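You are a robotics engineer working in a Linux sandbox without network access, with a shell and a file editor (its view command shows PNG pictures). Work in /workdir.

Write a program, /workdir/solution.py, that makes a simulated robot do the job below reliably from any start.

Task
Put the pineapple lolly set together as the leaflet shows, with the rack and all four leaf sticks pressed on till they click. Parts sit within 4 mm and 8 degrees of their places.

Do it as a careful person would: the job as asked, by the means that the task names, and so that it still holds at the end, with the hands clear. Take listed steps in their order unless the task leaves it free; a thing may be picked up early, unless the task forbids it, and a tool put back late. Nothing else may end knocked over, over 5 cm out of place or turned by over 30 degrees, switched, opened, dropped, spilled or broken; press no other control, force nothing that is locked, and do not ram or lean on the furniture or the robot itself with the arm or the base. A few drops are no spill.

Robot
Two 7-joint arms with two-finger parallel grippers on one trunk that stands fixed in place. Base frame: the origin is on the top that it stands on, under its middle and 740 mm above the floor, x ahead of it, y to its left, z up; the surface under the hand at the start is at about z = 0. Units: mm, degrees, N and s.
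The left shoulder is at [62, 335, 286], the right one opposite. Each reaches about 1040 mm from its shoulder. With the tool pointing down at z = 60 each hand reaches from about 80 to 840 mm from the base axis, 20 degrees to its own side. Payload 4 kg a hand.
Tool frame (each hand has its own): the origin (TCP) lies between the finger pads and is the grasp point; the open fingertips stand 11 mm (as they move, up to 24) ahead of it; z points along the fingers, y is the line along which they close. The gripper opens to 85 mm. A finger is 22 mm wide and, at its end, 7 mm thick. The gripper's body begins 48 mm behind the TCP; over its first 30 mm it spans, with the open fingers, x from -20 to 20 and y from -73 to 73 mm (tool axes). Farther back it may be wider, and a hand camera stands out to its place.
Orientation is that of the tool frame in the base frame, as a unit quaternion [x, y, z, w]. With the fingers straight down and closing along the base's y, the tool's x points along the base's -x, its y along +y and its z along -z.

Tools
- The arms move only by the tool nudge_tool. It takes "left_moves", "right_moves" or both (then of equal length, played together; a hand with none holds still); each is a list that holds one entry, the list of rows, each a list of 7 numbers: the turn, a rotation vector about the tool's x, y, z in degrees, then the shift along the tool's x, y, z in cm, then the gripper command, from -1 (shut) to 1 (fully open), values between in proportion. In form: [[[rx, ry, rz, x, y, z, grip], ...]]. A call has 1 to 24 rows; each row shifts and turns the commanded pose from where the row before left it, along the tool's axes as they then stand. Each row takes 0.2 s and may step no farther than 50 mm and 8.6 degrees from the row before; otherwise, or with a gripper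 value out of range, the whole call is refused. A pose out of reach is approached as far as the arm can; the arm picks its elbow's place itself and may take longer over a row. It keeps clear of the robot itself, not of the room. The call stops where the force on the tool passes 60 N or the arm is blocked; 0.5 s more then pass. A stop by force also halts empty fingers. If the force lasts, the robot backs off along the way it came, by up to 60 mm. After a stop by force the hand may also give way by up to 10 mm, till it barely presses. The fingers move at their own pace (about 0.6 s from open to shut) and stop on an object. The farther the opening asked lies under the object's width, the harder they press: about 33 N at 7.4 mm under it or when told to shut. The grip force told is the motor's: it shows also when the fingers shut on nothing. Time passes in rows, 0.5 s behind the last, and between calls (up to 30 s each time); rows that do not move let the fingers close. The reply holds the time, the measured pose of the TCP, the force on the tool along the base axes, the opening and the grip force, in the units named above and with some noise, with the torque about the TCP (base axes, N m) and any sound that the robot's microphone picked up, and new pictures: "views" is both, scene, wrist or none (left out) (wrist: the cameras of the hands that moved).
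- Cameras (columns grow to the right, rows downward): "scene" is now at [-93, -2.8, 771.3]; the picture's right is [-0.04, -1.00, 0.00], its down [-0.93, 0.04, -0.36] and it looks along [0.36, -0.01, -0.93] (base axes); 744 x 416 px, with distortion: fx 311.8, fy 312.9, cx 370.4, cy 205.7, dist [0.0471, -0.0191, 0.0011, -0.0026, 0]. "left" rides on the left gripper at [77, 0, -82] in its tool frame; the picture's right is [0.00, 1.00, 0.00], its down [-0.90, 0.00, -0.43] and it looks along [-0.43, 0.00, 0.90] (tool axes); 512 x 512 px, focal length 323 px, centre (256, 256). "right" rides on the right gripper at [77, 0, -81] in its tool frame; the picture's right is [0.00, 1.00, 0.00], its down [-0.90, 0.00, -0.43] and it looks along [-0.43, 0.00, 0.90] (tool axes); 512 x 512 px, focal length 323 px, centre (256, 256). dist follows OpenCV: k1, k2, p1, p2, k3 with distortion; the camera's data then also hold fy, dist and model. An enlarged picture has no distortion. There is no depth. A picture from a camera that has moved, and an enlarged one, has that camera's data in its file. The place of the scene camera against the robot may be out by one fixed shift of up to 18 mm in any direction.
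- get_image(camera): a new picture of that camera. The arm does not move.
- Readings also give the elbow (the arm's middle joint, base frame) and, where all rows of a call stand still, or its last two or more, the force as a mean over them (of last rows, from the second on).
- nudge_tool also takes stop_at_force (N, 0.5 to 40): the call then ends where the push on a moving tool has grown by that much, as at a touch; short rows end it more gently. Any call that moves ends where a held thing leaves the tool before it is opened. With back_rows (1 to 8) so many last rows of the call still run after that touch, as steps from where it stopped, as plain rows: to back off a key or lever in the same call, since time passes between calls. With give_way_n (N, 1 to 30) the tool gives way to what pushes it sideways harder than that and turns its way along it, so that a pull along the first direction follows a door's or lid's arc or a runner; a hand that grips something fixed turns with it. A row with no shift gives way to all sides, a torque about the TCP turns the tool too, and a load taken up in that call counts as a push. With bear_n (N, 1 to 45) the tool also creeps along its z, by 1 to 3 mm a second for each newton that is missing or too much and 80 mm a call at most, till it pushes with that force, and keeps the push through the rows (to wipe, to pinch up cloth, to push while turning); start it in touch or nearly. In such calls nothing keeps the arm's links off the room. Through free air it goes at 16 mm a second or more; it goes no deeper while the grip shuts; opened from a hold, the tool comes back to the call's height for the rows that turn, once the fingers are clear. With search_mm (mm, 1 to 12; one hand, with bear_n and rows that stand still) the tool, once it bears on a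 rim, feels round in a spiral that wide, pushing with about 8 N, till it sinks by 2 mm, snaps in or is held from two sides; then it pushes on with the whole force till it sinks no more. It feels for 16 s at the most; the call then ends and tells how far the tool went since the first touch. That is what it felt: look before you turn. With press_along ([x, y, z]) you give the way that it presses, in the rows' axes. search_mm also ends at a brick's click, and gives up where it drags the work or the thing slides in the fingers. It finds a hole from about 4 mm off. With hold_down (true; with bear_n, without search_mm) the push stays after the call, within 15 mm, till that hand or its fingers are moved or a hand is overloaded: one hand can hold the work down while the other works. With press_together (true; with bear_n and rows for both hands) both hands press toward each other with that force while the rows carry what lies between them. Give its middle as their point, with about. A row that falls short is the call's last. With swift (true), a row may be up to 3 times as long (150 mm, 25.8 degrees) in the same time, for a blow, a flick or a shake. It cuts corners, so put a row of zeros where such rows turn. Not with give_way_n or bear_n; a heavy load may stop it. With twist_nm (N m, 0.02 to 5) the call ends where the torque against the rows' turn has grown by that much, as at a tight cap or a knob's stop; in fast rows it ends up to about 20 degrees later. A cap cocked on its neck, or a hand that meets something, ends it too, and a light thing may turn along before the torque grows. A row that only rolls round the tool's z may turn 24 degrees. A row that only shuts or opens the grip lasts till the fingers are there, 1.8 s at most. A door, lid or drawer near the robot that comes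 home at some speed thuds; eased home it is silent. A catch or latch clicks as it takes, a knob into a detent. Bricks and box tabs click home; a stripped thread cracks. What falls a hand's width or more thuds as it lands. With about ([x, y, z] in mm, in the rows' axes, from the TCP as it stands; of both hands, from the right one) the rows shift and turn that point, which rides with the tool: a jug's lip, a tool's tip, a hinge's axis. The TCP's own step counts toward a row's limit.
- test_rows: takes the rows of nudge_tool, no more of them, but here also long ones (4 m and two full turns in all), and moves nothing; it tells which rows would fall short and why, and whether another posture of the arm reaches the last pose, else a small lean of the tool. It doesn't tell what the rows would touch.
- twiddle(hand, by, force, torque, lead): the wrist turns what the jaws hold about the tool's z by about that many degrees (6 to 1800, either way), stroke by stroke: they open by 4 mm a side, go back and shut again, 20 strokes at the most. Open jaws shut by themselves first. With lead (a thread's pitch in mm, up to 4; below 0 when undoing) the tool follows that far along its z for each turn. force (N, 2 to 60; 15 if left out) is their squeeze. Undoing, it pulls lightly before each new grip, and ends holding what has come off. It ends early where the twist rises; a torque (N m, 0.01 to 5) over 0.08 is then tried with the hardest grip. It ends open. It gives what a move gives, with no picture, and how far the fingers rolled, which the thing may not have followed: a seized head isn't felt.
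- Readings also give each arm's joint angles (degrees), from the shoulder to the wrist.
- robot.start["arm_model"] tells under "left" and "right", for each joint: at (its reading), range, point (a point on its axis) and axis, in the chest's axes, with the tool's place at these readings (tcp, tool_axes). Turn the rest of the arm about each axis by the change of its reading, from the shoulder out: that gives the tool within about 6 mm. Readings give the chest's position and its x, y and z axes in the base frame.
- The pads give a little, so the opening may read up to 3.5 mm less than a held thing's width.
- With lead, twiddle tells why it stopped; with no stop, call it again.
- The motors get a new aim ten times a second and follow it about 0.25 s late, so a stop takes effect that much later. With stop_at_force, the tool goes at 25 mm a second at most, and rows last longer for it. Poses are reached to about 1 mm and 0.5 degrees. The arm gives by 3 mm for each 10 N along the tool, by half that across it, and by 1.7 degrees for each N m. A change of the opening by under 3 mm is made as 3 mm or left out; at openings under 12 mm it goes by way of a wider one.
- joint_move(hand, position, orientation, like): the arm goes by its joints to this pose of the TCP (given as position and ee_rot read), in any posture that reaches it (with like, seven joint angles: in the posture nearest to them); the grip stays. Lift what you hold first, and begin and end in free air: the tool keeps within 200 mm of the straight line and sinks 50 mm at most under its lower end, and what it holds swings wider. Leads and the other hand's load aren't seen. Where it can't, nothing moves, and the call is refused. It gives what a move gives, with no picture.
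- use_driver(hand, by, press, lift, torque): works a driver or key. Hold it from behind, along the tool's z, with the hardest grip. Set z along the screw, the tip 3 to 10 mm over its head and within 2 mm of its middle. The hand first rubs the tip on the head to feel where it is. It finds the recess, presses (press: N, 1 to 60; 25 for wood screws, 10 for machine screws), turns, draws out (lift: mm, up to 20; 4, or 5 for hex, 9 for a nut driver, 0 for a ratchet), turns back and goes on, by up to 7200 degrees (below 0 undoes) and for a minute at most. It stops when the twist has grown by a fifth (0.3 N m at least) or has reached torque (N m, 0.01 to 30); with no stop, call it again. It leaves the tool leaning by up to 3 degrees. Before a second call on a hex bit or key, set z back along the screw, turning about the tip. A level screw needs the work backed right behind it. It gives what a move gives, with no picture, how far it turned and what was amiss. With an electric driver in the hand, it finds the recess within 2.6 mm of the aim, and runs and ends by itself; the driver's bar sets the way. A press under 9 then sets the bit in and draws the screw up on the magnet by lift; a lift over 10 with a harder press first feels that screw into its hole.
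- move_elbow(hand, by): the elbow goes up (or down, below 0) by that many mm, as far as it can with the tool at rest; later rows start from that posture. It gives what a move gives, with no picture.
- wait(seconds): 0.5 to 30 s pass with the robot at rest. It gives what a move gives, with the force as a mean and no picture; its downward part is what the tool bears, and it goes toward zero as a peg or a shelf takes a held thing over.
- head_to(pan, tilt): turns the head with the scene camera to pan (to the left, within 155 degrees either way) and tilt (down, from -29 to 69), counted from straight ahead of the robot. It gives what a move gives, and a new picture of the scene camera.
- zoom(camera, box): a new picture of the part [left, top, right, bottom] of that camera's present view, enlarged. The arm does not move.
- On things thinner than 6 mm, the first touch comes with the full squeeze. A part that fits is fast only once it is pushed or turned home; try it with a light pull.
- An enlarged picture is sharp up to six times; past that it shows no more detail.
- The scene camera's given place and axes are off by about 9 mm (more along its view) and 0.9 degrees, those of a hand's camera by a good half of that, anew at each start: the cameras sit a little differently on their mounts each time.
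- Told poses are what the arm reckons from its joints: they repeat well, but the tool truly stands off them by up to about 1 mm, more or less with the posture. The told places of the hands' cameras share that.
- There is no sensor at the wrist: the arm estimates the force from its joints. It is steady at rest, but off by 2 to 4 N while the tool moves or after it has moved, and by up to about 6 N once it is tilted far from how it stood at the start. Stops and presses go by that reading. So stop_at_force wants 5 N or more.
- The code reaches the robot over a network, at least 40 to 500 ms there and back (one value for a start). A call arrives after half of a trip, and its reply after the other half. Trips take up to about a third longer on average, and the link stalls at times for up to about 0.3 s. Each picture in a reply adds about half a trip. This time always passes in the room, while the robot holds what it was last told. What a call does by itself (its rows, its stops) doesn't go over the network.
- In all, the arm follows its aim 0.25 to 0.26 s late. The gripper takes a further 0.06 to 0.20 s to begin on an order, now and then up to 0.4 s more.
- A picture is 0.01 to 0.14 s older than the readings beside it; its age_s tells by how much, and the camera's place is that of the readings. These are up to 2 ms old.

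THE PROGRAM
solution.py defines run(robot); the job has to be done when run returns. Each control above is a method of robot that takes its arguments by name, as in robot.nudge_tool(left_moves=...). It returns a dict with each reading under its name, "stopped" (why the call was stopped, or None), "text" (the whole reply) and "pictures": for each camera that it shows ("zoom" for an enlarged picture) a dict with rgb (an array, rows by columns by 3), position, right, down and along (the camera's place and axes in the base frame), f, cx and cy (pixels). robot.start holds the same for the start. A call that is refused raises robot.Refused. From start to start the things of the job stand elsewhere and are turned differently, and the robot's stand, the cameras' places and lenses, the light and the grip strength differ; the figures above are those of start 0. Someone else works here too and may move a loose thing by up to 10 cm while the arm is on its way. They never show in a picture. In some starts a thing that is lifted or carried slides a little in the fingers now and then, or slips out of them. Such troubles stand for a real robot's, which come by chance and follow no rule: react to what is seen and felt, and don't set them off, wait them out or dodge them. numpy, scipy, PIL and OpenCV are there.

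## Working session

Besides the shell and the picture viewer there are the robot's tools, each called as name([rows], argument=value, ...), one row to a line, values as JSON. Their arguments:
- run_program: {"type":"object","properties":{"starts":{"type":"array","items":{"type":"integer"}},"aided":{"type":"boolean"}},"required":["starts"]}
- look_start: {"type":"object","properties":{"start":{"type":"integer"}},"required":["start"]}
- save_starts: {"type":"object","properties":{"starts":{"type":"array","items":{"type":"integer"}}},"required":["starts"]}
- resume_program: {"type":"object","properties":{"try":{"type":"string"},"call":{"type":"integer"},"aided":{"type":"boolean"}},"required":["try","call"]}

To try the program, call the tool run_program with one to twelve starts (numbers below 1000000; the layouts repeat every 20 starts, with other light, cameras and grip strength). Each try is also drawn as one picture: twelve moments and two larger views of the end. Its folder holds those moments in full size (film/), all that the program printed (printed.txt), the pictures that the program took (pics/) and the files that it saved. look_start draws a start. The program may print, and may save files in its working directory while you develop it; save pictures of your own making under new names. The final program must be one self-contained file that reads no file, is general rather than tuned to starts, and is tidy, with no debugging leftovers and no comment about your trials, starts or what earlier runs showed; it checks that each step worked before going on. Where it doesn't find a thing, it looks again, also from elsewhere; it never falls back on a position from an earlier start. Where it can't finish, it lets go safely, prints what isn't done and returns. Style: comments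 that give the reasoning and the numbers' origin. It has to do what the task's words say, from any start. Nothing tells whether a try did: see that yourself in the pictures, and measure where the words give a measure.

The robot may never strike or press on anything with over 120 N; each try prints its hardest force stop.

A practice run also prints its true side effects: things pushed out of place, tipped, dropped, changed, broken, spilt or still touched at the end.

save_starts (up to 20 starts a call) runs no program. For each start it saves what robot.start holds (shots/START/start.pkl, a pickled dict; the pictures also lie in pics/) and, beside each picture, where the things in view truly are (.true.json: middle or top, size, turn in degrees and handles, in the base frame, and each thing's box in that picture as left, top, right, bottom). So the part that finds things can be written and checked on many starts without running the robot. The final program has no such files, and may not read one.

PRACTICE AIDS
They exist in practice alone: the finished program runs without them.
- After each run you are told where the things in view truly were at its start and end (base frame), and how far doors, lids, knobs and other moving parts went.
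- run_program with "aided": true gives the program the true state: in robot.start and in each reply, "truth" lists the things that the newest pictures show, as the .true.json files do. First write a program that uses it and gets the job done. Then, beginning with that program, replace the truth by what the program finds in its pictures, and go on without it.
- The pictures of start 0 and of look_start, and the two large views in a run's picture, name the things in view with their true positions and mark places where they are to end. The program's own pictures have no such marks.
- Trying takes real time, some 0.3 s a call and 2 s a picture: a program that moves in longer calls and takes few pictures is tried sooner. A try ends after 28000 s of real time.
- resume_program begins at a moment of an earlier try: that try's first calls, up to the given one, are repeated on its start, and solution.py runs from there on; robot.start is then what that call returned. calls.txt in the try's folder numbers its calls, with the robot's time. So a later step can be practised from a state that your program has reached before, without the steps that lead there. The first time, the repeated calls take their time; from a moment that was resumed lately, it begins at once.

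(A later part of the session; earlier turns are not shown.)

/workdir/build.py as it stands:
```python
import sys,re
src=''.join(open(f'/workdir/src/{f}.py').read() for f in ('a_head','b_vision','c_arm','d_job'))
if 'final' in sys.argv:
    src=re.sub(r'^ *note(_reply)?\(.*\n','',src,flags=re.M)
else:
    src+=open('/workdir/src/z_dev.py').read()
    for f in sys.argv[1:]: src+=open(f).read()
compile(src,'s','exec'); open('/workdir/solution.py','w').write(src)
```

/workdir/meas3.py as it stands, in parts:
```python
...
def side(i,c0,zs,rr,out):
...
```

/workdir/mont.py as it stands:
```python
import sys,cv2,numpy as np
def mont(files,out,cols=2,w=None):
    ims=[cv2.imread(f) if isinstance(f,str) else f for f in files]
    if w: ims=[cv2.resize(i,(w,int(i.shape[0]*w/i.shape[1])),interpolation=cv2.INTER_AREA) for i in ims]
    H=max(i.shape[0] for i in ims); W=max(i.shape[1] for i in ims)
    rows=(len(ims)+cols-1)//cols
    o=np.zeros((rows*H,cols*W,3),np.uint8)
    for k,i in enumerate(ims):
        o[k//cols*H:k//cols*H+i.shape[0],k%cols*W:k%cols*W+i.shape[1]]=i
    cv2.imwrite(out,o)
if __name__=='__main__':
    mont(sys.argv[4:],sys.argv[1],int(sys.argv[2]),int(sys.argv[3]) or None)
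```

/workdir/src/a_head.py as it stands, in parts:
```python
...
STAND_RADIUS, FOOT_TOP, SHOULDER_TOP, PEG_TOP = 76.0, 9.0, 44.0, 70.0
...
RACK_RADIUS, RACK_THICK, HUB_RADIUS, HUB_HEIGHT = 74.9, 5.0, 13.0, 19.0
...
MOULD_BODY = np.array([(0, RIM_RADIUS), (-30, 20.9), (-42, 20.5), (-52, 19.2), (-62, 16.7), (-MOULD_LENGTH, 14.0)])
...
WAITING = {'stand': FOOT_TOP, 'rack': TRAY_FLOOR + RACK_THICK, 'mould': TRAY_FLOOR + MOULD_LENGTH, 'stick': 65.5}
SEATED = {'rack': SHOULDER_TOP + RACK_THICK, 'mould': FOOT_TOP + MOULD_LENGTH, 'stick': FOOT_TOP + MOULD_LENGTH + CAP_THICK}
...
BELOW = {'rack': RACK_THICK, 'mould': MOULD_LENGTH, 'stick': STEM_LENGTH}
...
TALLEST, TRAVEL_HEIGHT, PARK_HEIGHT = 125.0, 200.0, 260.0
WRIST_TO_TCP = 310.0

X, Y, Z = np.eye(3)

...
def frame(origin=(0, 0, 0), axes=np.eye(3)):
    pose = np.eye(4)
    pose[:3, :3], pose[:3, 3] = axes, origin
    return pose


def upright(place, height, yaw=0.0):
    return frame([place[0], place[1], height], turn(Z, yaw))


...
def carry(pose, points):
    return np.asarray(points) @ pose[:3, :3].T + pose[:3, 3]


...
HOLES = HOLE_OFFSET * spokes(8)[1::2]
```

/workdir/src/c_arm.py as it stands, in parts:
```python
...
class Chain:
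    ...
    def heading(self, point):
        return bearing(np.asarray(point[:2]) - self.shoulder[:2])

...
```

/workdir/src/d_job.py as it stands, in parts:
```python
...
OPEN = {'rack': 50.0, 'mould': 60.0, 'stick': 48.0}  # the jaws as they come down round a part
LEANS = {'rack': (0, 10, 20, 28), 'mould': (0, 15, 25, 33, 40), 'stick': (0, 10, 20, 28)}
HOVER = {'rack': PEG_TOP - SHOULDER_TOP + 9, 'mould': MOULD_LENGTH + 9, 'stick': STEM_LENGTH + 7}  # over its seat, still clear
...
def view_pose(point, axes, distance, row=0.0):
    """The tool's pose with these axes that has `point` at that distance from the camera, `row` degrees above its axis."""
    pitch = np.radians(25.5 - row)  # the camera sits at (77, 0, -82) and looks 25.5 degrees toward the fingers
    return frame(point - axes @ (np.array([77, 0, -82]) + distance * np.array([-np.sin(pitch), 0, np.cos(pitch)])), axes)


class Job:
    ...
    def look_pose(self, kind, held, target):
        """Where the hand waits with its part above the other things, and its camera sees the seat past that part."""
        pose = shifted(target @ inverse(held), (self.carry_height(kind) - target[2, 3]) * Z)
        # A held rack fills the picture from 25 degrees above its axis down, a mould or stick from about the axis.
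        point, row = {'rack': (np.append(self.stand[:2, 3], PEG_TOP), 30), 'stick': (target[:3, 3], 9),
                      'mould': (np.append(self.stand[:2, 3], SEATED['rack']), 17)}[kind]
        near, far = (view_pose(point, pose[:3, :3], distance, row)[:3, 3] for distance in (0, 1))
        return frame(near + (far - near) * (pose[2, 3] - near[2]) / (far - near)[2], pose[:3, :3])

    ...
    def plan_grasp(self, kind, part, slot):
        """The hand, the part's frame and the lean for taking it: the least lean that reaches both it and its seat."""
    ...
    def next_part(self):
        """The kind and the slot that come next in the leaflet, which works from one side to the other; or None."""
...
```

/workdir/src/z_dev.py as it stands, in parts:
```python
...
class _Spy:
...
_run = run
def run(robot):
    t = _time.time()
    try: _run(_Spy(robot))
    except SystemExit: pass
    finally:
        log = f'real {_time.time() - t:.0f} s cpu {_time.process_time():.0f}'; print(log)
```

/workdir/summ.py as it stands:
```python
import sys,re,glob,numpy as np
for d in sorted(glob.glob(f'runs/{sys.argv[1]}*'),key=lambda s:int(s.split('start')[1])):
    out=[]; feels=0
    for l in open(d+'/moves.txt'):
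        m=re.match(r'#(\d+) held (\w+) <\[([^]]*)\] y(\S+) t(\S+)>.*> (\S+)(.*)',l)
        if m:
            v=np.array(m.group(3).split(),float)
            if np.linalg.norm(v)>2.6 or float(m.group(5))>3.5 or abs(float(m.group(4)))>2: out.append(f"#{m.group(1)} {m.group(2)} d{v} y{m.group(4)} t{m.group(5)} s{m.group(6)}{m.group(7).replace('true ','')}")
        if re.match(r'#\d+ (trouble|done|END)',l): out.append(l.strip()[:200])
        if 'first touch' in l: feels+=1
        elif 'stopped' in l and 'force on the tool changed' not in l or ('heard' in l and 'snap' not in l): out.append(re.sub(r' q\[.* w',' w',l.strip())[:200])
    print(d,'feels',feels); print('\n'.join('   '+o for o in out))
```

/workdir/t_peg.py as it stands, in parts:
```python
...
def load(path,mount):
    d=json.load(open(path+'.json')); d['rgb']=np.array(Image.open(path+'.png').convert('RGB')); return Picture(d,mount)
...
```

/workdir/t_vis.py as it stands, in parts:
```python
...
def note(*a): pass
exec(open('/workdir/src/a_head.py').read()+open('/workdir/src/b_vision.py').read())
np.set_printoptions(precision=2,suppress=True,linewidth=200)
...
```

```bash
cd /workdir && python3 - <<'E'
s=open('src/d_job.py').read()
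s=s.replace("'stick': (0, 10, 20, 28)}","'stick': (-20, -28, -12, 0, 10, 20, 28)}")
i,j=s.index("        # A held rack fills"),s.index("        near, far = (view")
s=s[:i]+'''        # The held part fills the picture from its lower end down; what is to be seen lies some degrees above that.
        point, radius, beyond = {'rack': (np.append(self.stand[:2, 3], PEG_TOP), RACK_RADIUS, 6),
                                 'mould': (np.append(self.stand[:2, 3], SEATED['rack']), MOULD_BODY[-1, 1], 13),
                                 'stick': (target[:3, 3], 0, 9)}[kind]
        end = carry(held, -BELOW[kind] * Z) + radius * X - CAMERA
        row = min(CAMERA_PITCH + np.degrees(np.arctan2(end[0], end[2])) + beyond, 31)
'''+s[j:]
s=s.replace("""    pitch = np.radians(25.5 - row)  # the camera sits at (77, 0, -82) and looks 25.5 degrees toward the fingers
    return frame(point - axes @ (np.array([77, 0, -82]) + distance""","""    pitch = np.radians(CAMERA_PITCH - row)
    return frame(point - axes @ (CAMERA + distance""")
open('src/d_job.py','w').write(s)
s=open('src/a_head.py').read()
s=s.replace("WRIST_TO_TCP = 310.0\n","WRIST_TO_TCP = 310.0\nCAMERA, CAMERA_PITCH = np.array([77.0, 0.0, -82.0]), 25.5  # in the tool frame, and how far it looks toward the fingers\n")
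open('src/a_head.py','w').write(s)
s=open('src/z_dev.py').read()
s=s.replace("    try: _run(_Spy(robot))\n","""    try:
        _run(_Spy(robot))
        tr = robot.get_image(camera='scene').get('truth')
        if tr:
            st = [t for t in tr if t['name'] == 'lolly rack'][0]; H = carry(upright(st['centre'], 0, st['yaw']), HOLES)
            print('#9999 END', [(t['name'][-5:], round(float(np.linalg.norm(H[:, :2] - t['centre'][:2], axis=1).min()), 1), t['centre'][2], t['tilt']) for t in tr if t['name'] in ('lolly mould', 'leaf stick')], file=_LOG, flush=True)
""")
open('src/z_dev.py','w').write(s)
E
cat > t_plan.py <<'E'
import pickle,json,glob,time,sys
def note(*a): pass
def note_reply(*a): pass
exec(''.join(open(f'/workdir/src/{f}.py').read() for f in ('a_head','b_vision','c_arm','d_job')))
np.set_printoptions(precision=0,suppress=True,linewidth=200)
class R:
    def __init__(s,n): s.start=pickle.load(open(f'shots/{n}/start.pkl','rb'))
def things(n):
    out={}
    for f in glob.glob(f'shots/{n}/pics/*.true.json'):
        for t in json.load(open(f))['things']: out[(t['name'],*t['centre'])]=t
    return list(out.values())
def layout(n):
    T={}
    for m in [k for k in (n,n+20) if glob.glob(f'shots/{k}')]:
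        for t in things(m): T[(t['name'],*t['centre'])]=t
    return lambda name:[t for t in T.values() if t['name']==name]
def job(n):
    J=Job(R(n)); g=layout(n)
    st=g('lolly stand')[0]; J.stand=upright(st['centre'],FOOT_TOP,st['yaw']); l=g('leaflet')[0]; J.leaflet=upright(np.array(l['centre'][:2])-[85,0],0,l['yaw']+90)
    return J,g
if __name__=='__main__':
  for n in range(20):
    J,g=job(n); t=time.time()
    for k,name in (('rack','lolly rack'),('mould','lolly mould'),('stick','leaf stick')): J.loose[k]=[np.array(t['centre'][:2]) for t in g(name)]
    J.holders=list(J.loose['stick']); out=[]
    while J.next_part():
        kind,slot=J.next_part(); P=J.loose[kind]
        if not P: out.append('none'); 
        else:
            i=max(range(len(P)),key=lambda i:P[i][1])
            try:
                h,yaw,lean=J.plan_grasp(kind,upright(P[i],WAITING[kind]),slot); out.append(f"{kind[0]}{h.side[0].upper()}{lean}/{h.chain.sign*(yaw-h.chain.heading(P[i])):.0f}")
            except Trouble as e: out.append('FAIL')
            del P[i]
        if kind=='rack': J.rack_on=True
        else: J.slots[slot]=kind
    print(n,J.stand[:2,3],*out,round(time.time()-t,1))
E
python3 t_plan.py
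```

```text
0 [277.  -1.] rL0/45 mL25/45 mL15/45 mR15/45 mR25/45 sR-20/60 sR-20/45 sR-20/90 sR-20/45 0.1
1 [288. -19.] rL0/45 mL25/45 mL15/45 mR15/45 mR25/45 sR-20/45 sR-20/60 sR-20/45 sR-20/90 0.1
2 [255.  34.] rL0/45 mL15/45 mL15/45 mR0/45 mR15/45 sR-20/45 sR-20/45 sR-20/45 sR-20/60 0.1
3 [255. 165.] rL0/45 mL25/45 mL40/45 mR0/45 mR0/45 sR-20/45 sR-20/45 sR-20/45 sR-20/60 0.1
4 [318. -23.] rL0/45 mL25/45 mL15/45 mR15/30 mR33/30 sR-20/75 sR-20/45 sR-20/90 sR-20/45 0.1
5 [392. 125.] rL0/45 mL15/45 mL15/45 mR0/45 mR0/45 sR-20/45 sR-20/45 sR-20/45 sR-20/45 0.1
6 [195.  52.] rL0/45 mL25/45 mL15/45 mR0/45 mR15/45 sR-20/45 sR-20/45 sR-20/45 sR-20/60 0.1
7 [269. -23.] rL0/45 mL25/45 mL15/45 mR15/45 mR25/45 sR-20/45 sR-20/60 sR-20/45 sR-20/90 0.1
8 [305. -10.] rL0/45 mL25/45 mL15/45 mR25/45 mR40/45 sR-20/75 sR-20/45 sR-20/90 sR-20/60 0.1
9 [274.   7.] rL0/45 mL25/45 mL15/45 mR15/45 mR25/45 sR-20/45 sR-20/60 sR-20/45 sR-20/90 0.1
10 [225.  85.] rL0/45 mL33/45 mL25/45 mR0/45 mR15/45 sR-20/45 sR-20/45 sR-20/45 sR-20/60 0.1
11 [222.  26.] rL0/45 mL15/30 mL15/45 mR0/45 mR15/45 sR-20/45 sR-20/45 sR-20/45 sR-20/60 0.1
12 [282. -18.] rL0/45 mL25/45 mL15/45 mR15/45 mR33/45 sR-20/45 sR-20/60 sR-20/45 sR-20/90 0.1
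13 [301. -42.] rL0/45 mL25/45 mL15/45 mR25/45 mR40/45 sR-20/75 sR-20/45 sR-20/90 sR-20/60 0.1
14 [203.  37.] rL0/45 mL40/45 mL15/45 mR15/45 mR25/45 sR-20/45 sR-20/45 sR-20/45 sR-20/75 0.2
15 [282. -21.] rL0/45 mL25/45 mL15/45 mR15/30 mR33/45 sR-20/45 sR-20/75 sR-20/45 sR-20/90 0.1
16 [267. -18.] rL0/45 mL25/45 mL15/45 mR15/45 mR25/45 sR-20/45 sR-20/60 sR-20/45 sR-20/90 0.1
17 [266.  -9.] rL0/45 mL25/45 mL15/45 mR15/45 mR25/45 sR-20/45 sR-20/60 sR-20/45 sR-20/90 0.1
18 [263.   2.] rL0/45 mL33/45 mL15/45 mR15/45 mR25/45 sR-20/45 sR-20/60 sR-20/45 sR-20/90 0.1
19 [251.  84.] rL0/45 mL33/45 mL25/45 mR0/45 mR15/45 sR-20/45 sR-20/45 sR-20/45 sR-20/75 0.1
```

```bash
cd /workdir && python3 build.py
```

```text
(no output)
```

run_program(starts=[3,4,5,6,8,10,13,14], aided=true)

```text
start 3: the program ran to its end; ended at 337 s after 191 calls; force stops 0; side effects: none; picture: runs/018_start3/film.png
truly, at the start (base frame, mm): lolly stand middle [255.0, 165.0, 35.0], turned -90.0 degrees; lolly mould middle [178.0, 418.0, 40.0], turned -90.0 degrees; lolly mould middle [178.0, 328.0, 40.0], turned -90.0 degrees; lolly mould middle [183.0, -40.0, 40.0], turned -90.0 degrees; lolly mould middle [183.0, -130.0, 40.0], turned -90.0 degrees; lolly rack middle [310.0, 373.0, 16.0], turned -75.0 degrees; leaf stick middle [363.0, -25.0, 56.0], turned -90.0 degrees; leaf stick middle [363.0, -145.0, 56.0], turned -90.0 degrees; leaf stick middle [285.0, -25.0, 56.0], turned -90.0 degrees; leaf stick middle [285.0, -145.0, 56.0], turned -90.0 degrees; baking tray middle [268.0, 373.0, 6.0], turned -90.0 degrees; baking tray middle [273.0, -85.0, 29.0], turned -90.0 degrees; leaflet middle [529.0, 135.0, 133.0], turned -91.0 degrees
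truly, at the end (base frame, mm): lolly stand middle [254.0, 165.0, 35.0], turned -90.0 degrees; lolly mould middle [288.0, 198.0, 45.0], turned -157.0 degrees; lolly mould middle [222.0, 197.0, 45.0], turned -127.0 degrees; lolly mould middle [288.0, 132.0, 45.0], turned -153.0 degrees; lolly mould middle [223.0, 134.0, 45.0], turned -63.0 degrees; lolly rack middle [254.0, 165.0, 56.0], turned -90.0 degrees; leaf stick middle [222.0, 197.0, 73.0], turned -62.0 degrees; leaf stick middle [223.0, 134.0, 73.0], turned -49.0 degrees; leaf stick middle [288.0, 198.0, 73.0], turned -78.0 degrees; leaf stick middle [288.0, 132.0, 73.0], turned -52.0 degrees; baking tray middle [268.0, 373.0, 6.0], turned -90.0 degrees; baking tray middle [273.0, -87.0, 29.0], turned -90.0 degrees
#190 done True [stick stick stick stick]
real 131 s cpu 4

start 4: the program ran to its end; ended at 385 s after 192 calls; force stops 0; side effects: none; picture: runs/018_start4/film.png
truly, at the start (base frame, mm): lolly stand middle [318.0, -23.0, 35.0], turned 73.0 degrees; lolly mould middle [183.0, 250.0, 40.0], turned -90.0 degrees; lolly mould middle [183.0, 160.0, 40.0], turned -90.0 degrees; lolly mould middle [174.0, -208.0, 40.0], turned -90.0 degrees; lolly mould middle [173.0, -298.0, 40.0], turned -90.0 degrees; lolly rack middle [315.0, 205.0, 16.0], turned -75.0 degrees; leaf stick middle [354.0, -194.0, 56.0], turned -90.0 degrees; leaf stick middle [353.0, -314.0, 56.0], turned -90.0 degrees; leaf stick middle [276.0, -193.0, 56.0], turned -90.0 degrees; leaf stick middle [275.0, -313.0, 56.0], turned -90.0 degrees; leaflet middle [539.0, -32.0, 133.0], turned -91.0 degrees; baking tray middle [264.0, -253.0, 29.0], turned -90.0 degrees; baking tray middle [273.0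, 205.0, 6.0], turned -90.0 degrees
truly, at the end (base frame, mm): lolly stand middle [318.0, -23.0, 35.0], turned 73.0 degrees; lolly mould middle [297.0, 19.0, 45.0], turned -109.0 degrees; lolly mould middle [359.0, -2.0, 45.0], turned -83.0 degrees; lolly mould middle [279.0, -44.0, 45.0], turned -82.0 degrees; lolly mould middle [340.0, -64.0, 45.0], turned -108.0 degrees; lolly rack middle [318.0, -23.0, 56.0], turned -107.0 degrees; leaf stick middle [359.0, -2.0, 73.0], turned -68.0 degrees; leaf stick middle [340.0, -64.0, 73.0], turned -49.0 degrees; leaf stick middle [297.0, 19.0, 73.0], turned -36.0 degrees; leaf stick middle [279.0, -44.0, 73.0], turned 51.0 degrees; baking tray middle [264.0, -253.0, 29.0], turned -90.0 degrees; baking tray middle [273.0, 205.0, 6.0], turned -90.0 degrees; leaflet middle [539.0, -32.0, 133.0], turned -91.0 degrees
#191 done True [stick stick stick stick]
real 147 s cpu 4

start 5: the program ran to its end; ended at 385 s after 198 calls; force stops 0; side effects: none; picture: runs/018_start5/film.png
truly, at the start (base frame, mm): lolly stand middle [392.0, 125.0, 35.0], turned -174.0 degrees; lolly mould middle [233.0, 400.0, 40.0], turned -90.0 degrees; lolly mould middle [233.0, 310.0, 40.0], turned -90.0 degrees; lolly mould middle [224.0, -54.0, 40.0], turned -88.0 degrees; lolly mould middle [227.0, -144.0, 40.0], turned -88.0 degrees; lolly rack middle [365.0, 355.0, 16.0], turned -75.0 degrees; leaf stick middle [403.0, -34.0, 56.0], turned -88.0 degrees; leaf stick middle [407.0, -153.0, 56.0], turned -88.0 degrees; leaf stick middle [325.0, -36.0, 56.0], turned -88.0 degrees; leaf stick middle [329.0, -156.0, 56.0], turned -88.0 degrees; leaflet middle [590.0, 46.0, 133.0], turned -90.0 degrees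; baking tray middle [323.0, 355.0, 6.0], turned -90.0 degrees; baking tray middle [315.0, -96.0, 29.0], turned -88.0 degrees
truly, at the end (base frame, mm): lolly stand middle [395.0, 124.0, 35.0], turned -175.0 degrees; lolly mould middle [425.0, 160.0, 45.0], turned -136.0 degrees; lolly mould middle [359.0, 154.0, 45.0], turned -113.0 degrees; lolly mould middle [431.0, 95.0, 45.0], turned -129.0 degrees; lolly mould middle [366.0, 90.0, 45.0], turned 28.0 degrees; lolly rack middle [395.0, 124.0, 56.0], turned -85.0 degrees; leaf stick middle [425.0, 160.0, 73.0], turned -76.0 degrees; leaf stick middle [431.0, 95.0, 73.0], turned -67.0 degrees; leaf stick middle [359.0, 154.0, 73.0], turned -78.0 degrees; leaf stick middle [366.0, 90.0, 73.0], turned -67.0 degrees; baking tray middle [323.0, 355.0, 6.0], turned -90.0 degrees; baking tray middle [314.0, -99.0, 29.0], turned -89.0 degrees
#106 trouble the mould is not where it was seen
#197 done True [stick stick stick stick]
real 143 s cpu 4

start 6: the program ran to its end; ended at 329 s after 188 calls; force stops 0; side effects: none; picture: runs/018_start6/film.png
truly, at the start (base frame, mm): lolly stand middle [195.0, 52.0, 35.0], turned 9.0 degrees; lolly mould middle [223.0, 318.0, 40.0], turned -86.0 degrees; lolly mould middle [229.0, 228.0, 40.0], turned -86.0 degrees; lolly mould middle [233.0, -140.0, 40.0], turned -90.0 degrees; lolly mould middle [233.0, -230.0, 40.0], turned -90.0 degrees; lolly rack middle [358.0, 282.0, 16.0], turned -71.0 degrees; leaf stick middle [413.0, -125.0, 56.0], turned -90.0 degrees; leaf stick middle [413.0, -245.0, 56.0], turned -90.0 degrees; leaf stick middle [335.0, -125.0, 56.0], turned -90.0 degrees; leaf stick middle [335.0, -245.0, 56.0], turned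 -90.0 degrees; leaflet middle [588.0, 63.0, 133.0], turned -89.0 degrees; baking tray middle [316.0, 279.0, 6.0], turned -86.0 degrees; baking tray middle [323.0, -185.0, 29.0], turned -90.0 degrees
truly, at the end (base frame, mm): lolly stand middle [196.0, 53.0, 35.0], turned 9.0 degrees; lolly mould middle [223.0, 90.0, 45.0], turned -107.0 degrees; lolly mould middle [159.0, 80.0, 45.0], turned -124.0 degrees; lolly mould middle [234.0, 26.0, 45.0], turned -119.0 degrees; lolly mould middle [169.0, 16.0, 45.0], turned -32.0 degrees; lolly rack middle [196.0, 53.0, 56.0], turned -81.0 degrees; leaf stick middle [159.0, 80.0, 73.0], turned -89.0 degrees; leaf stick middle [234.0, 26.0, 73.0], turned -40.0 degrees; leaf stick middle [223.0, 90.0, 73.0], turned -58.0 degrees; leaf stick middle [169.0, 16.0, 73.0], turned 9.0 degrees; baking tray middle [322.0, -186.0, 29.0], turned -90.0 degrees; baking tray middle [316.0, 279.0, 6.0], turned -86.0 degrees
#187 done True [stick stick stick stick]
real 130 s cpu 4

start 8: the program ran to its end; ended at 351 s after 211 calls; force stops 0; side effects: none; picture: runs/018_start8/film.png
truly, at the start (base frame, mm): lolly stand middle [305.0, -10.0, 35.0], turned -79.0 degrees; lolly mould middle [182.0, 252.0, 40.0], turned -90.0 degrees; lolly mould middle [181.0, 162.0, 40.0], turned -90.0 degrees; lolly mould middle [178.0, -216.0, 40.0], turned -93.0 degrees; lolly mould middle [174.0, -306.0, 40.0], turned -93.0 degrees; lolly rack middle [314.0, 207.0, 16.0], turned -75.0 degrees; leaf stick middle [359.0, -211.0, 56.0], turned -93.0 degrees; leaf stick middle [353.0, -330.0, 56.0], turned -93.0 degrees; leaf stick middle [281.0, -207.0, 56.0], turned -93.0 degrees; leaf stick middle [275.0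, -326.0, 56.0], turned -93.0 degrees; leaflet middle [531.0, -65.0, 133.0], turned -90.0 degrees; baking tray middle [266.0, -266.0, 29.0], turned -93.0 degrees; baking tray middle [272.0, 207.0, 6.0], turned -90.0 degrees
truly, at the end (base frame, mm): lolly stand middle [308.0, -10.0, 35.0], turned -77.0 degrees; lolly mould middle [334.0, 29.0, 45.0], turned -76.0 degrees; lolly mould middle [270.0, 14.0, 45.0], turned -90.0 degrees; lolly mould middle [347.0, -35.0, 45.0], turned -90.0 degrees; lolly mould middle [284.0, -48.0, 45.0], turned -38.0 degrees; lolly rack middle [308.0, -10.0, 56.0], turned -77.0 degrees; leaf stick middle [270.0, 14.0, 73.0], turned -57.0 degrees; leaf stick middle [284.0, -48.0, 73.0], turned -27.0 degrees; leaf stick middle [334.0, 29.0, 73.0], turned -38.0 degrees; leaf stick middle [347.0, -35.0, 73.0], turned -4.0 degrees; baking tray middle [266.0, -266.0, 29.0], turned -93.0 degrees; baking tray middle [272.0, 207.0, 6.0], turned -90.0 degrees; leaflet middle [531.0, -65.0, 133.0], turned -90.0 degrees
#123 trouble the mould does not stay in line with its seat
#210 done True [stick stick stick stick]
real 141 s cpu 5

start 10: the program ran to its end; ended at 290 s after 200 calls; force stops 0; side effects: none; picture: runs/018_start10/film.png
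truly, at the start (base frame, mm): lolly stand middle [225.0, 85.0, 35.0], turned -90.0 degrees; lolly mould middle [183.0, 350.0, 40.0], turned -90.0 degrees; lolly mould middle [183.0, 260.0, 40.0], turned -90.0 degrees; lolly mould middle [178.0, -79.0, 40.0], turned -89.0 degrees; lolly mould middle [180.0, -169.0, 40.0], turned -89.0 degrees; lolly rack middle [315.0, 305.0, 16.0], turned -75.0 degrees; leaf stick middle [358.0, -60.0, 56.0], turned -89.0 degrees; leaf stick middle [361.0, -180.0, 56.0], turned -89.0 degrees; leaf stick middle [280.0, -62.0, 56.0], turned -89.0 degrees; leaf stick middle [283.0, -182.0, 56.0], turned -89.0 degrees; leaflet middle [525.0, 137.0, 133.0], turned -90.0 degrees; baking tray middle [269.0, -122.0, 29.0], turned -89.0 degrees; baking tray middle [273.0, 305.0, 6.0], turned -90.0 degrees
truly, at the end (base frame, mm): lolly stand middle [226.0, 84.0, 35.0], turned -90.0 degrees; lolly mould middle [259.0, 117.0, 45.0], turned -145.0 degrees; lolly mould middle [195.0, 116.0, 45.0], turned -119.0 degrees; lolly mould middle [260.0, 52.0, 45.0], turned -166.0 degrees; lolly mould middle [195.0, 52.0, 45.0], turned -76.0 degrees; lolly rack middle [226.0, 84.0, 56.0], turned -90.0 degrees; leaf stick middle [195.0, 116.0, 73.0], turned -55.0 degrees; leaf stick middle [195.0, 52.0, 73.0], turned -46.0 degrees; leaf stick middle [259.0, 117.0, 73.0], turned -83.0 degrees; leaf stick middle [260.0, 52.0, 73.0], turned -54.0 degrees; baking tray middle [273.0, 305.0, 6.0], turned -90.0 degrees; baking tray middle [270.0, -120.0, 29.0], turned -88.0 degrees; leaflet middle [525.0, 137.0, 133.0], turned -90.0 degrees
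#92 trouble the mould is not where it was seen
#199 done True [stick stick stick stick]
real 121 s cpu 5

start 13: the program ran to its end; ended at 287 s after 188 calls; force stops 0; side effects: none; picture: runs/018_start13/film.png
truly, at the start (base frame, mm): lolly stand middle [301.0, -42.0, 35.0], turned -102.0 degrees; lolly mould middle [181.0, 238.0, 40.0], turned -89.0 degrees; lolly mould middle [182.0, 148.0, 40.0], turned -89.0 degrees; lolly mould middle [177.0, -217.0, 40.0], turned -91.0 degrees; lolly mould middle [175.0, -307.0, 40.0], turned -91.0 degrees; lolly rack middle [314.0, 194.0, 16.0], turned -74.0 degrees; leaf stick middle [357.0, -205.0, 56.0], turned -91.0 degrees; leaf stick middle [355.0, -325.0, 56.0], turned -91.0 degrees; leaf stick middle [279.0, -204.0, 56.0], turned -91.0 degrees; leaf stick middle [277.0, -323.0, 56.0], turned -91.0 degrees; leaflet middle [523.0, -15.0, 133.0], turned -90.0 degrees; baking tray middle [266.0, -263.0, 29.0], turned -91.0 degrees
truly, at the end (base frame, mm): lolly stand middle [302.0, -42.0, 35.0], turned -102.0 degrees; lolly mould middle [278.0, -4.0, 45.0], turned -110.0 degrees; lolly mould middle [341.0, -18.0, 45.0], turned -81.0 degrees; lolly mould middle [265.0, -68.0, 45.0], turned -72.0 degrees; lolly mould middle [328.0, -81.0, 45.0], turned -75.0 degrees; lolly rack middle [302.0, -42.0, 56.0], turned -102.0 degrees; leaf stick middle [341.0, -18.0, 73.0], turned -66.0 degrees; leaf stick middle [328.0, -81.0, 73.0], turned -33.0 degrees; leaf stick middle [278.0, -4.0, 73.0], turned -33.0 degrees; leaf stick middle [265.0, -68.0, 73.0], turned 4.0 degrees; baking tray middle [266.0, -264.0, 29.0], turned -91.0 degrees; baking tray middle [272.0, 194.0, 6.0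], turned -89.0 degrees
#187 done True [stick stick stick stick]
real 120 s cpu 4

start 14: the program ran to its end; ended at 419 s after 259 calls; force stops 0; side effects: lolly stick3 is still touched; picture: runs/018_start14/film.png
truly, at the start (base frame, mm): lolly stand middle [203.0, 37.0, 35.0], turned 12.0 degrees; lolly mould middle [175.0, 296.0, 40.0], turned -88.0 degrees; lolly mould middle [178.0, 206.0, 40.0], turned -88.0 degrees; lolly mould middle [183.0, -140.0, 40.0], turned -90.0 degrees; lolly mould middle [183.0, -230.0, 40.0], turned -90.0 degrees; lolly rack middle [309.0, 254.0, 16.0], turned -73.0 degrees; leaf stick middle [363.0, -125.0, 56.0], turned -90.0 degrees; leaf stick middle [363.0, -245.0, 56.0], turned -90.0 degrees; leaf stick middle [285.0, -125.0, 56.0], turned -90.0 degrees; leaf stick middle [285.0, -245.0, 56.0], turned -90.0 degrees; leaflet middle [538.0, 28.0, 133.0], turned -92.0 degrees; baking tray middle [267.0, 253.0, 6.0], turned -88.0 degrees; baking tray middle [273.0, -185.0, 29.0], turned -90.0 degrees
truly, at the end (base frame, mm): lolly stand middle [203.0, 37.0, 35.0], turned 12.0 degrees; lolly mould middle [230.0, 75.0, 45.0], turned -97.0 degrees; lolly mould middle [167.0, 62.0, 45.0], turned -109.0 degrees; lolly mould middle [242.0, 11.0, 45.0], turned -116.0 degrees; lolly mould middle [179.0, -1.0, 45.0], turned -45.0 degrees; lolly rack middle [203.0, 37.0, 56.0], turned -79.0 degrees; leaf stick middle [167.0, 62.0, 73.0], turned -109.0 degrees; leaf stick middle [242.0, 11.0, 73.0], turned -45.0 degrees; leaf stick middle [230.0, 75.0, 73.0], turned -65.0 degrees; leaf stick middle [350.0, -332.0, 223.0], turned -86.0 degrees; baking tray middle [273.0, -184.0, 29.0], turned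 -90.0 degrees; baking tray middle [267.0, 253.0, 6.0], turned -88.0 degrees; leaflet middle [538.0, 28.0, 133.0], turned -92.0 degrees
#186 trouble the stick does not stay in line with its seat
#207 trouble the stick does not stay in line with its seat
#228 trouble the stick does not stay in line with its seat
#249 trouble the stick does not stay in line with its seat
#258 done True [stick stick mould stick]
real 172 s cpu 7
```

```bash
cd /workdir; python3 summ.py 018 | cut -c1-220 | head -90
```

```text
runs/018_start3 feels 0
   #99 mould d[-0.11 -2.07  1.75] y-0.0 t0.8 s0.62 ERR [-2.4 -0.6  0.3] yaw 27.0 tilt 0
   #182 stick d[-6.26 -0.43  7.22] y-0.0 t2.1 s0.37 ERR [-4.9 -3.8  6.5] yaw 41.0 tilt 1
   #182 stick d[  7.22   0.19 -10.12] y0.0 t7.6 s0.34 ERR [  5.4   1.9 -10.8] yaw 41.0 tilt 1
   #182 stick d[-1.07  0.11  3.29] y-0.0 t7.1 s0.45 ERR [ 0.3 -0.6  2.6] yaw 41.0 tilt 1
   #182 stick d[ 5.82  0.09 -9.07] y0.1 t9.0 s0.34 ERR [ 3.9  1.1 -9.7] yaw 41.0 tilt 1
   #182 stick d[  1.97  -0.29 -10.16] y0.1 t21.9 s0.09 ERR [  5.6   1.6 -10.2] yaw 41.0 tilt 1
   #182 stick d[ 6.55  0.16 -9.9 ] y0.1 t9.3 s0.37 ERR [  4.5   1.4 -10.5] yaw 41.0 tilt 1
   #190 done True [stick stick stick stick]
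   #9999 END [('mould', 1.5, 45.0, 0), ('mould', 0.7, 45.0, 0), ('mould', 1.5, 45.0, 0), ('mould', 2.2, 45.0, 0), ('stick', 0.7, 73.0, 0), ('stick', 2.2, 73.0, 0), ('stick', 1.5, 73.0, 0), ('stick', 1.5,
runs/018_start4 feels 0
   #35 rack d[-0.26 -0.82 -0.43] y-4.0 t0.3 s0.75 ERR [0.9 0.4 0.7] yaw -21.0 tilt 0
   #191 done True [stick stick stick stick]
   #9999 END [('mould', 1.5, 45.0, 0), ('mould', 0.7, 45.0, 0), ('mould', 1.7, 45.0, 0), ('mould', 0.6, 45.0, 0), ('stick', 0.7, 73.0, 0), ('stick', 0.6, 73.0, 0), ('stick', 1.5, 73.0, 0), ('stick', 1.7,
runs/018_start5 feels 0
   #106 trouble the mould is not where it was seen
   #124 mould d[-2.85 -1.05  1.15] y-0.0 t1.5 s0.62 ERR [ 0.7 -0.7 -1.1] yaw 27.0 tilt 0
   #197 done True [stick stick stick stick]
   #9999 END [('mould', 0.9, 45.0, 0), ('mould', 0.9, 45.0, 0), ('mould', 1.0, 45.0, 0), ('mould', 1.4, 45.0, 0), ('stick', 0.9, 73.0, 0), ('stick', 1.0, 73.0, 0), ('stick', 0.9, 73.0, 0), ('stick', 1.4,
runs/018_start6 feels 1
   #113 mould d[ 1.63 -1.44  3.46] y0.0 t3.6 s0.55 ERR [-0.7 -1.8  1.7] yaw -33.0 tilt 2
   #116 mould d[ 0.01  0.01 -6.96] y0.0 t2.1 s0.21 ERR [ 0.2 -1.4 -6.4] yaw -33.0 tilt 1
   #116 mould d[ 3.8   0.65 -1.42] y0.3 t4.8 s0.28 ERR [ 2.8  3.4 -0.7] yaw -33.0 tilt 1
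   #116 mould d[ 5.75  0.43 -4.85] y0.4 t6.8 s0.36 ERR [ 5.8  5.3 -4. ] yaw -33.0 tilt 1
   #116 mould d[ 5.81  0.69 -7.5 ] y-0.3 t3.4 s0.30 ERR [ 1.3  1.2 -6.9] yaw -33.0 tilt 1
   #145 stick d[-0.43 -0.95 -2.53] y0.0 t0.7 s0.54 ERR [-0.  -1.9 -0.1] yaw 1.0 tilt 0
   #178 stick d[-1.61 -1.17 -5.44] y0.0 t0.4 s0.66 ERR [ 0.8 -1.2  0.4] yaw 9.0 tilt 0
   #187 done True [stick stick stick stick]
   #9999 END [('mould', 0.2, 45.0, 0), ('mould', 0.2, 45.0, 0), ('mould', 0.8, 45.0, 0), ('mould', 0.2, 45.0, 0), ('stick', 0.2, 73.0, 0), ('stick', 0.8, 73.0, 0), ('stick', 0.2, 73.0, 0), ('stick', 0.2,
runs/018_start8 feels 0
   #97 mould d[-0.25 -1.94  1.95] y-0.0 t1.4 s0.71 ERR [-1.2 -2.1  1.2] yaw -1.0 tilt 0
   #114 mould d[-1.39 -2.9   2.11] y0.0 t1.1 s0.57 ERR [-1.2 -2.6  2. ] yaw 37.0 tilt 0
   #117 mould d[-0.22  0.89  0.31] y-0.1 t16.7 s0.44 ERR [ 7.7 -3.   3.4] yaw 37.0 tilt 1
   #117 mould d[-0.22  0.89  0.27] y-0.1 t16.7 s0.45 ERR [ 7.8 -3.   3.4] yaw 37.0 tilt 1
   #117 mould d[-0.22  0.89  0.25] y-0.1 t16.7 s0.45 ERR [ 7.8 -3.   3.4] yaw 37.0 tilt 1
   #117 mould d[1.07 0.91 1.43] y-0.0 t6.4 s0.52 ERR [-5.1 -1.2  3.2] yaw 37.0 tilt 1
   #119 mould d[-0.08  0.24 -1.9 ] y0.0 t5.4 s0.72 ERR [-1.9 -2.1  1.7] yaw 37.0 tilt 8
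   #121 mould d[-0.01 -0.25  1.41] y0.0 t5.5 s0.51 ERR [-4.8 -1.9  3.7] yaw 37.0 tilt 2
   #123 mould d[-0.17  0.28 -1.07] y0.0 t5.5 s0.72 ERR [-2.2 -2.5  1.8] yaw 37.0 tilt 8
   #123 trouble the mould does not stay in line with its seat
   #137 mould d[0.79 0.61 1.92] y-0.0 t5.2 s0.51 ERR [-4.7 -2.6  3.8] yaw -38.0 tilt 3
   #139 mould d[-0.58 -0.77 -1.38] y-0.0 t4.3 s0.71 ERR [-2.6 -2.9  1.7] yaw -39.0 tilt 8
   #173 stick d[-2.28  0.22  2.03] y-0.0 t0.9 s0.67 ERR [ 1.1 -2.6 -0.6] yaw 33.0 tilt 1
   #210 done True [stick stick stick stick]
   #9999 END [('mould', 1.6, 45.0, 0), ('mould', 1.1, 45.0, 0), ('mould', 0.6, 45.0, 0), ('mould', 1.1, 45.0, 0), ('stick', 1.1, 73.0, 0), ('stick', 1.1, 73.0, 0), ('stick', 1.6, 73.0, 0), ('stick', 0.6,
runs/018_start10 feels 0
   #92 trouble the mould is not where it was seen
   #110 mould d[-2.77  0.72  1.37] y0.0 t1.0 s0.57 ERR [-0.5  1.   0.7] yaw 15.0 tilt 0
   #199 done True [stick stick stick stick]
   #9999 END [('mould', 0.7, 45.0, 0), ('mould', 1.6, 45.0, 0), ('mould', 1.6, 45.0, 0), ('mould', 1.6, 45.0, 0), ('stick', 1.6, 73.0, 0), ('stick', 1.6, 73.0, 0), ('stick', 0.7, 73.0, 0), ('stick', 1.6,
runs/018_start13 feels 0
   #78 mould d[ 3.44  0.19 -0.22] y-0.0 t4.3 s0.38 ERR [-0.  -0.1 -0.6] yaw 8.0 tilt 4
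   #78 mould d[ 3.71  0.17 -0.76] y0.0 t3.6 s0.39 ERR [ 0.6 -0.5 -1.2] yaw 8.0 tilt 4
   #78 mould d[  1.91   0.31 -25.07] y0.0 t2.0 s0.15 ERR [  2.3  -0.3 -25.5] yaw 8.0 tilt 4
   #78 mould d[ 4.95  0.02 -3.26] y-0.1 t1.1 s0.44 ERR [ 3.8 -1.6 -3.7] yaw 8.0 tilt 4
   #78 mould d[3.24 0.21 0.14] y-0.0 t5.0 s0.38 ERR [-0.6  0.  -0.2] yaw 8.0 tilt 4
   #78 mould d[ 3.24  0.03 -5.87] y-0.1 t53.4 s0.34 ERR [31.1 -4.3  8.2] yaw 8.0 tilt 4
   #78 mould d[  5.11  -0.66 -16.87] y0.1 t29.5 s0.25 ERR [-13.4   0.3 -12.7] yaw 8.0 tilt 4
   #81 mould d[-1.39  0.14  2.61] y-0.0 t4.6 s0.48 ERR [-0.8  0.3 -0.5] yaw 8.0 tilt 4
   #187 done True [stick stick stick stick]
   #9999 END [('mould', 1.2, 45.0, 0), ('mould', 1.1, 45.0, 0), ('mould', 1.8, 45.0, 0), ('mould', 1.0, 45.0, 0), ('stick', 1.1, 73.0, 0), ('stick', 1.0, 73.0, 0), ('stick', 1.2, 73.0, 0), ('stick', 1.8,
runs/018_start14 feels 0
   #180 stick d[-9.21 -1.01  9.59] y0.0 t2.6 s0.30 ERR [-5.9 -4.7  9.4] yaw 3.0 tilt 1
   #180 stick d[ 3.4   0.39 -5.68] y-0.0 t5.3 s0.29 ERR [ 1.9  3.5 -5.8] yaw 3.0 tilt 1
   #180 stick d[ 4.14  0.56 -6.25] y-0.0 t4.8 s0.29 ERR [ 2.4  4.1 -6.4] yaw 3.0 tilt 1
   #180 stick d[-8.56 -0.76  9.18] y0.2 t2.7 s0.29 ERR [-5.5 -4.1  9. ] yaw 3.0 tilt 1
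   #180 stick d[-7.18 -0.28  6.1 ] y-0.0 t3.0 s0.25 ERR [-5.4 -3.7  6. ] yaw 3.0 tilt 1
   #180 stick d[ 4.89  0.87 -5.63] y0.1 t1.0 s0.29 ERR [ 3.4  5.3 -5.8] yaw 3.0 tilt 1
   #180 stick d[ 2.95  0.25 -6.11] y-0.3 t7.7 s0.25 ERR [ 1.3  2.8 -6.2] yaw 3.0 tilt 1
   #182 stick d[ 8.34  1.01 -8.03] y-0.0 t1.5 s0.37 ERR [0.6 0.9 1.6] yaw 3.0 tilt 2
   #182 stick d[ 8.81  1.09 -8.48] y-0.0 t1.7 s0.40 ERR [0.9 1.3 1.2] yaw 3.0 tilt 2
   #182 stick d[ 10.55   0.96 -12.85] y0.0 t5.4 s0.33 ERR [ 1.3  1.5 -3.2] yaw 3.0 tilt 2
   #182 stick d[ 8.01  1.12 -6.29] y-0.0 t6.3 s0.41 ERR [0.9 1.4 3.4] yaw 3.0 tilt 2
   #182 stick d[-0.86 -0.23  0.02] y-0.0 t4.3 s0.23 ERR [-6.5 -6.6  9.7] yaw 3.0 tilt 2
   #182 stick d[ 9.57  1.11 -9.17] y-0.1 t2.4 s0.39 ERR [1.6 1.9 0.5] yaw 3.0 tilt 2
   #182 stick d[ 10.37   0.87 -13.75] y0.1 t8.4 s0.32 ERR [ 0.8  0.9 -4. ] yaw 3.0 tilt 2
   #184 stick d[-2.69 -0.63  1.4 ] y0.0 t7.1 s0.44 ERR [-2.1 -1.4  4.7] yaw 3.0 tilt 7
   #184 stick d[-3.04 -0.61  1.92] y0.0 t7.0 s0.43 ERR [-2.4 -1.6  5.2] yaw 3.0 tilt 7
   #184 stick d[ 0.42 -0.34 -3.32] y0.1 t7.8 s0.45 ERR [-0.   0.7  0. ] yaw 3.0 tilt 7
   #184 stick d[-2.28 -0.48  2.21] y-0.1 t3.2 s0.43 ERR [-1.4 -0.6  5.5] yaw 3.0 tilt 7
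   #184 stick d[-2.69 -0.62  1.43] y0.1 t7.1 s0.43 ERR [-2.1 -1.4  4.8] yaw 3.0 tilt 7
   #184 stick d[-2.56 -0.61  1.27] y-0.1 t6.9 s0.44 ERR [-2.  -1.3  4.6] yaw 3.0 tilt 7
   #184 stick d[ 0.43 -0.6  -7.83] y0.3 t19.3 s0.37 ERR [-1.4 -0.8 -4. ] yaw 3.0 tilt 7
   #186 stick d[-6.43 -0.35  6.03] y-0.0 t2.1 s0.30 ERR [-7.3 -6.2 10.2] yaw 3.0 tilt 0
   #186 stick d[ 5.21  0.64 -7.34] y-0.0 t4.5 s0.30 ERR [ 0.7  1.7 -3.1] yaw 3.0 tilt 0
   #186 stick d[-0.83 -0.71 -2.29] y-0.1 t7.2 s0.27 ERR [-3.6 -3.3  2. ] yaw 3.0 tilt 0
   #186 stick d[-5.92 -0.35  5.57] y0.0 t1.7 s0.28 ERR [-6.8 -5.8  9.8] yaw 3.0 tilt 0
   #186 stick d[-6.92 -0.33  6.15] y-0.0 t3.4 s0.29 ERR [-7.8 -6.7 10.4] yaw 3.0 tilt 0
   #186 stick d[ 2.93  0.74 -1.54] y0.1 t6.1 s0.37 ERR [0.4 1.6 2.7] yaw 3.0 tilt 0
   #186 stick d[ 0.41 -0.48 -5.4 ] y-0.2 t13.4 s0.22 ERR [-3.6 -3.1 -0.9] yaw 3.0 tilt 0
```

```bash
cd /workdir && cat > pic.py <<'E'
import glob,sys,os
def pic(run,call):
    d=glob.glob(f'/workdir/runs/{run}')[0]
    calls=[int(l.split()[0]) for l in open(d+'/calls.txt') if l.split()[3].rstrip(',:') in('get_image','zoom','head_to')]
    files=[f for f in sorted(glob.glob(d+'/pics/*.png'),key=lambda f:int(os.path.basename(f).split('_')[0])) if not os.path.basename(f).startswith('000')]
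    return files[calls.index(call)-(len(calls)-len(files))][:-4]
if __name__=='__main__':
    print(*[pic(a.split(':')[0],int(a.split(':')[1]))+'.png' for a in sys.argv[1:]])
E
python3 mont.py tmp/m.jpg 3 480 $(python3 pic.py 018_start14:180 018_start14:182 018_start3:182 018_start8:117 018_start13:78 018_start6:116)
```

```text
(no output)
```

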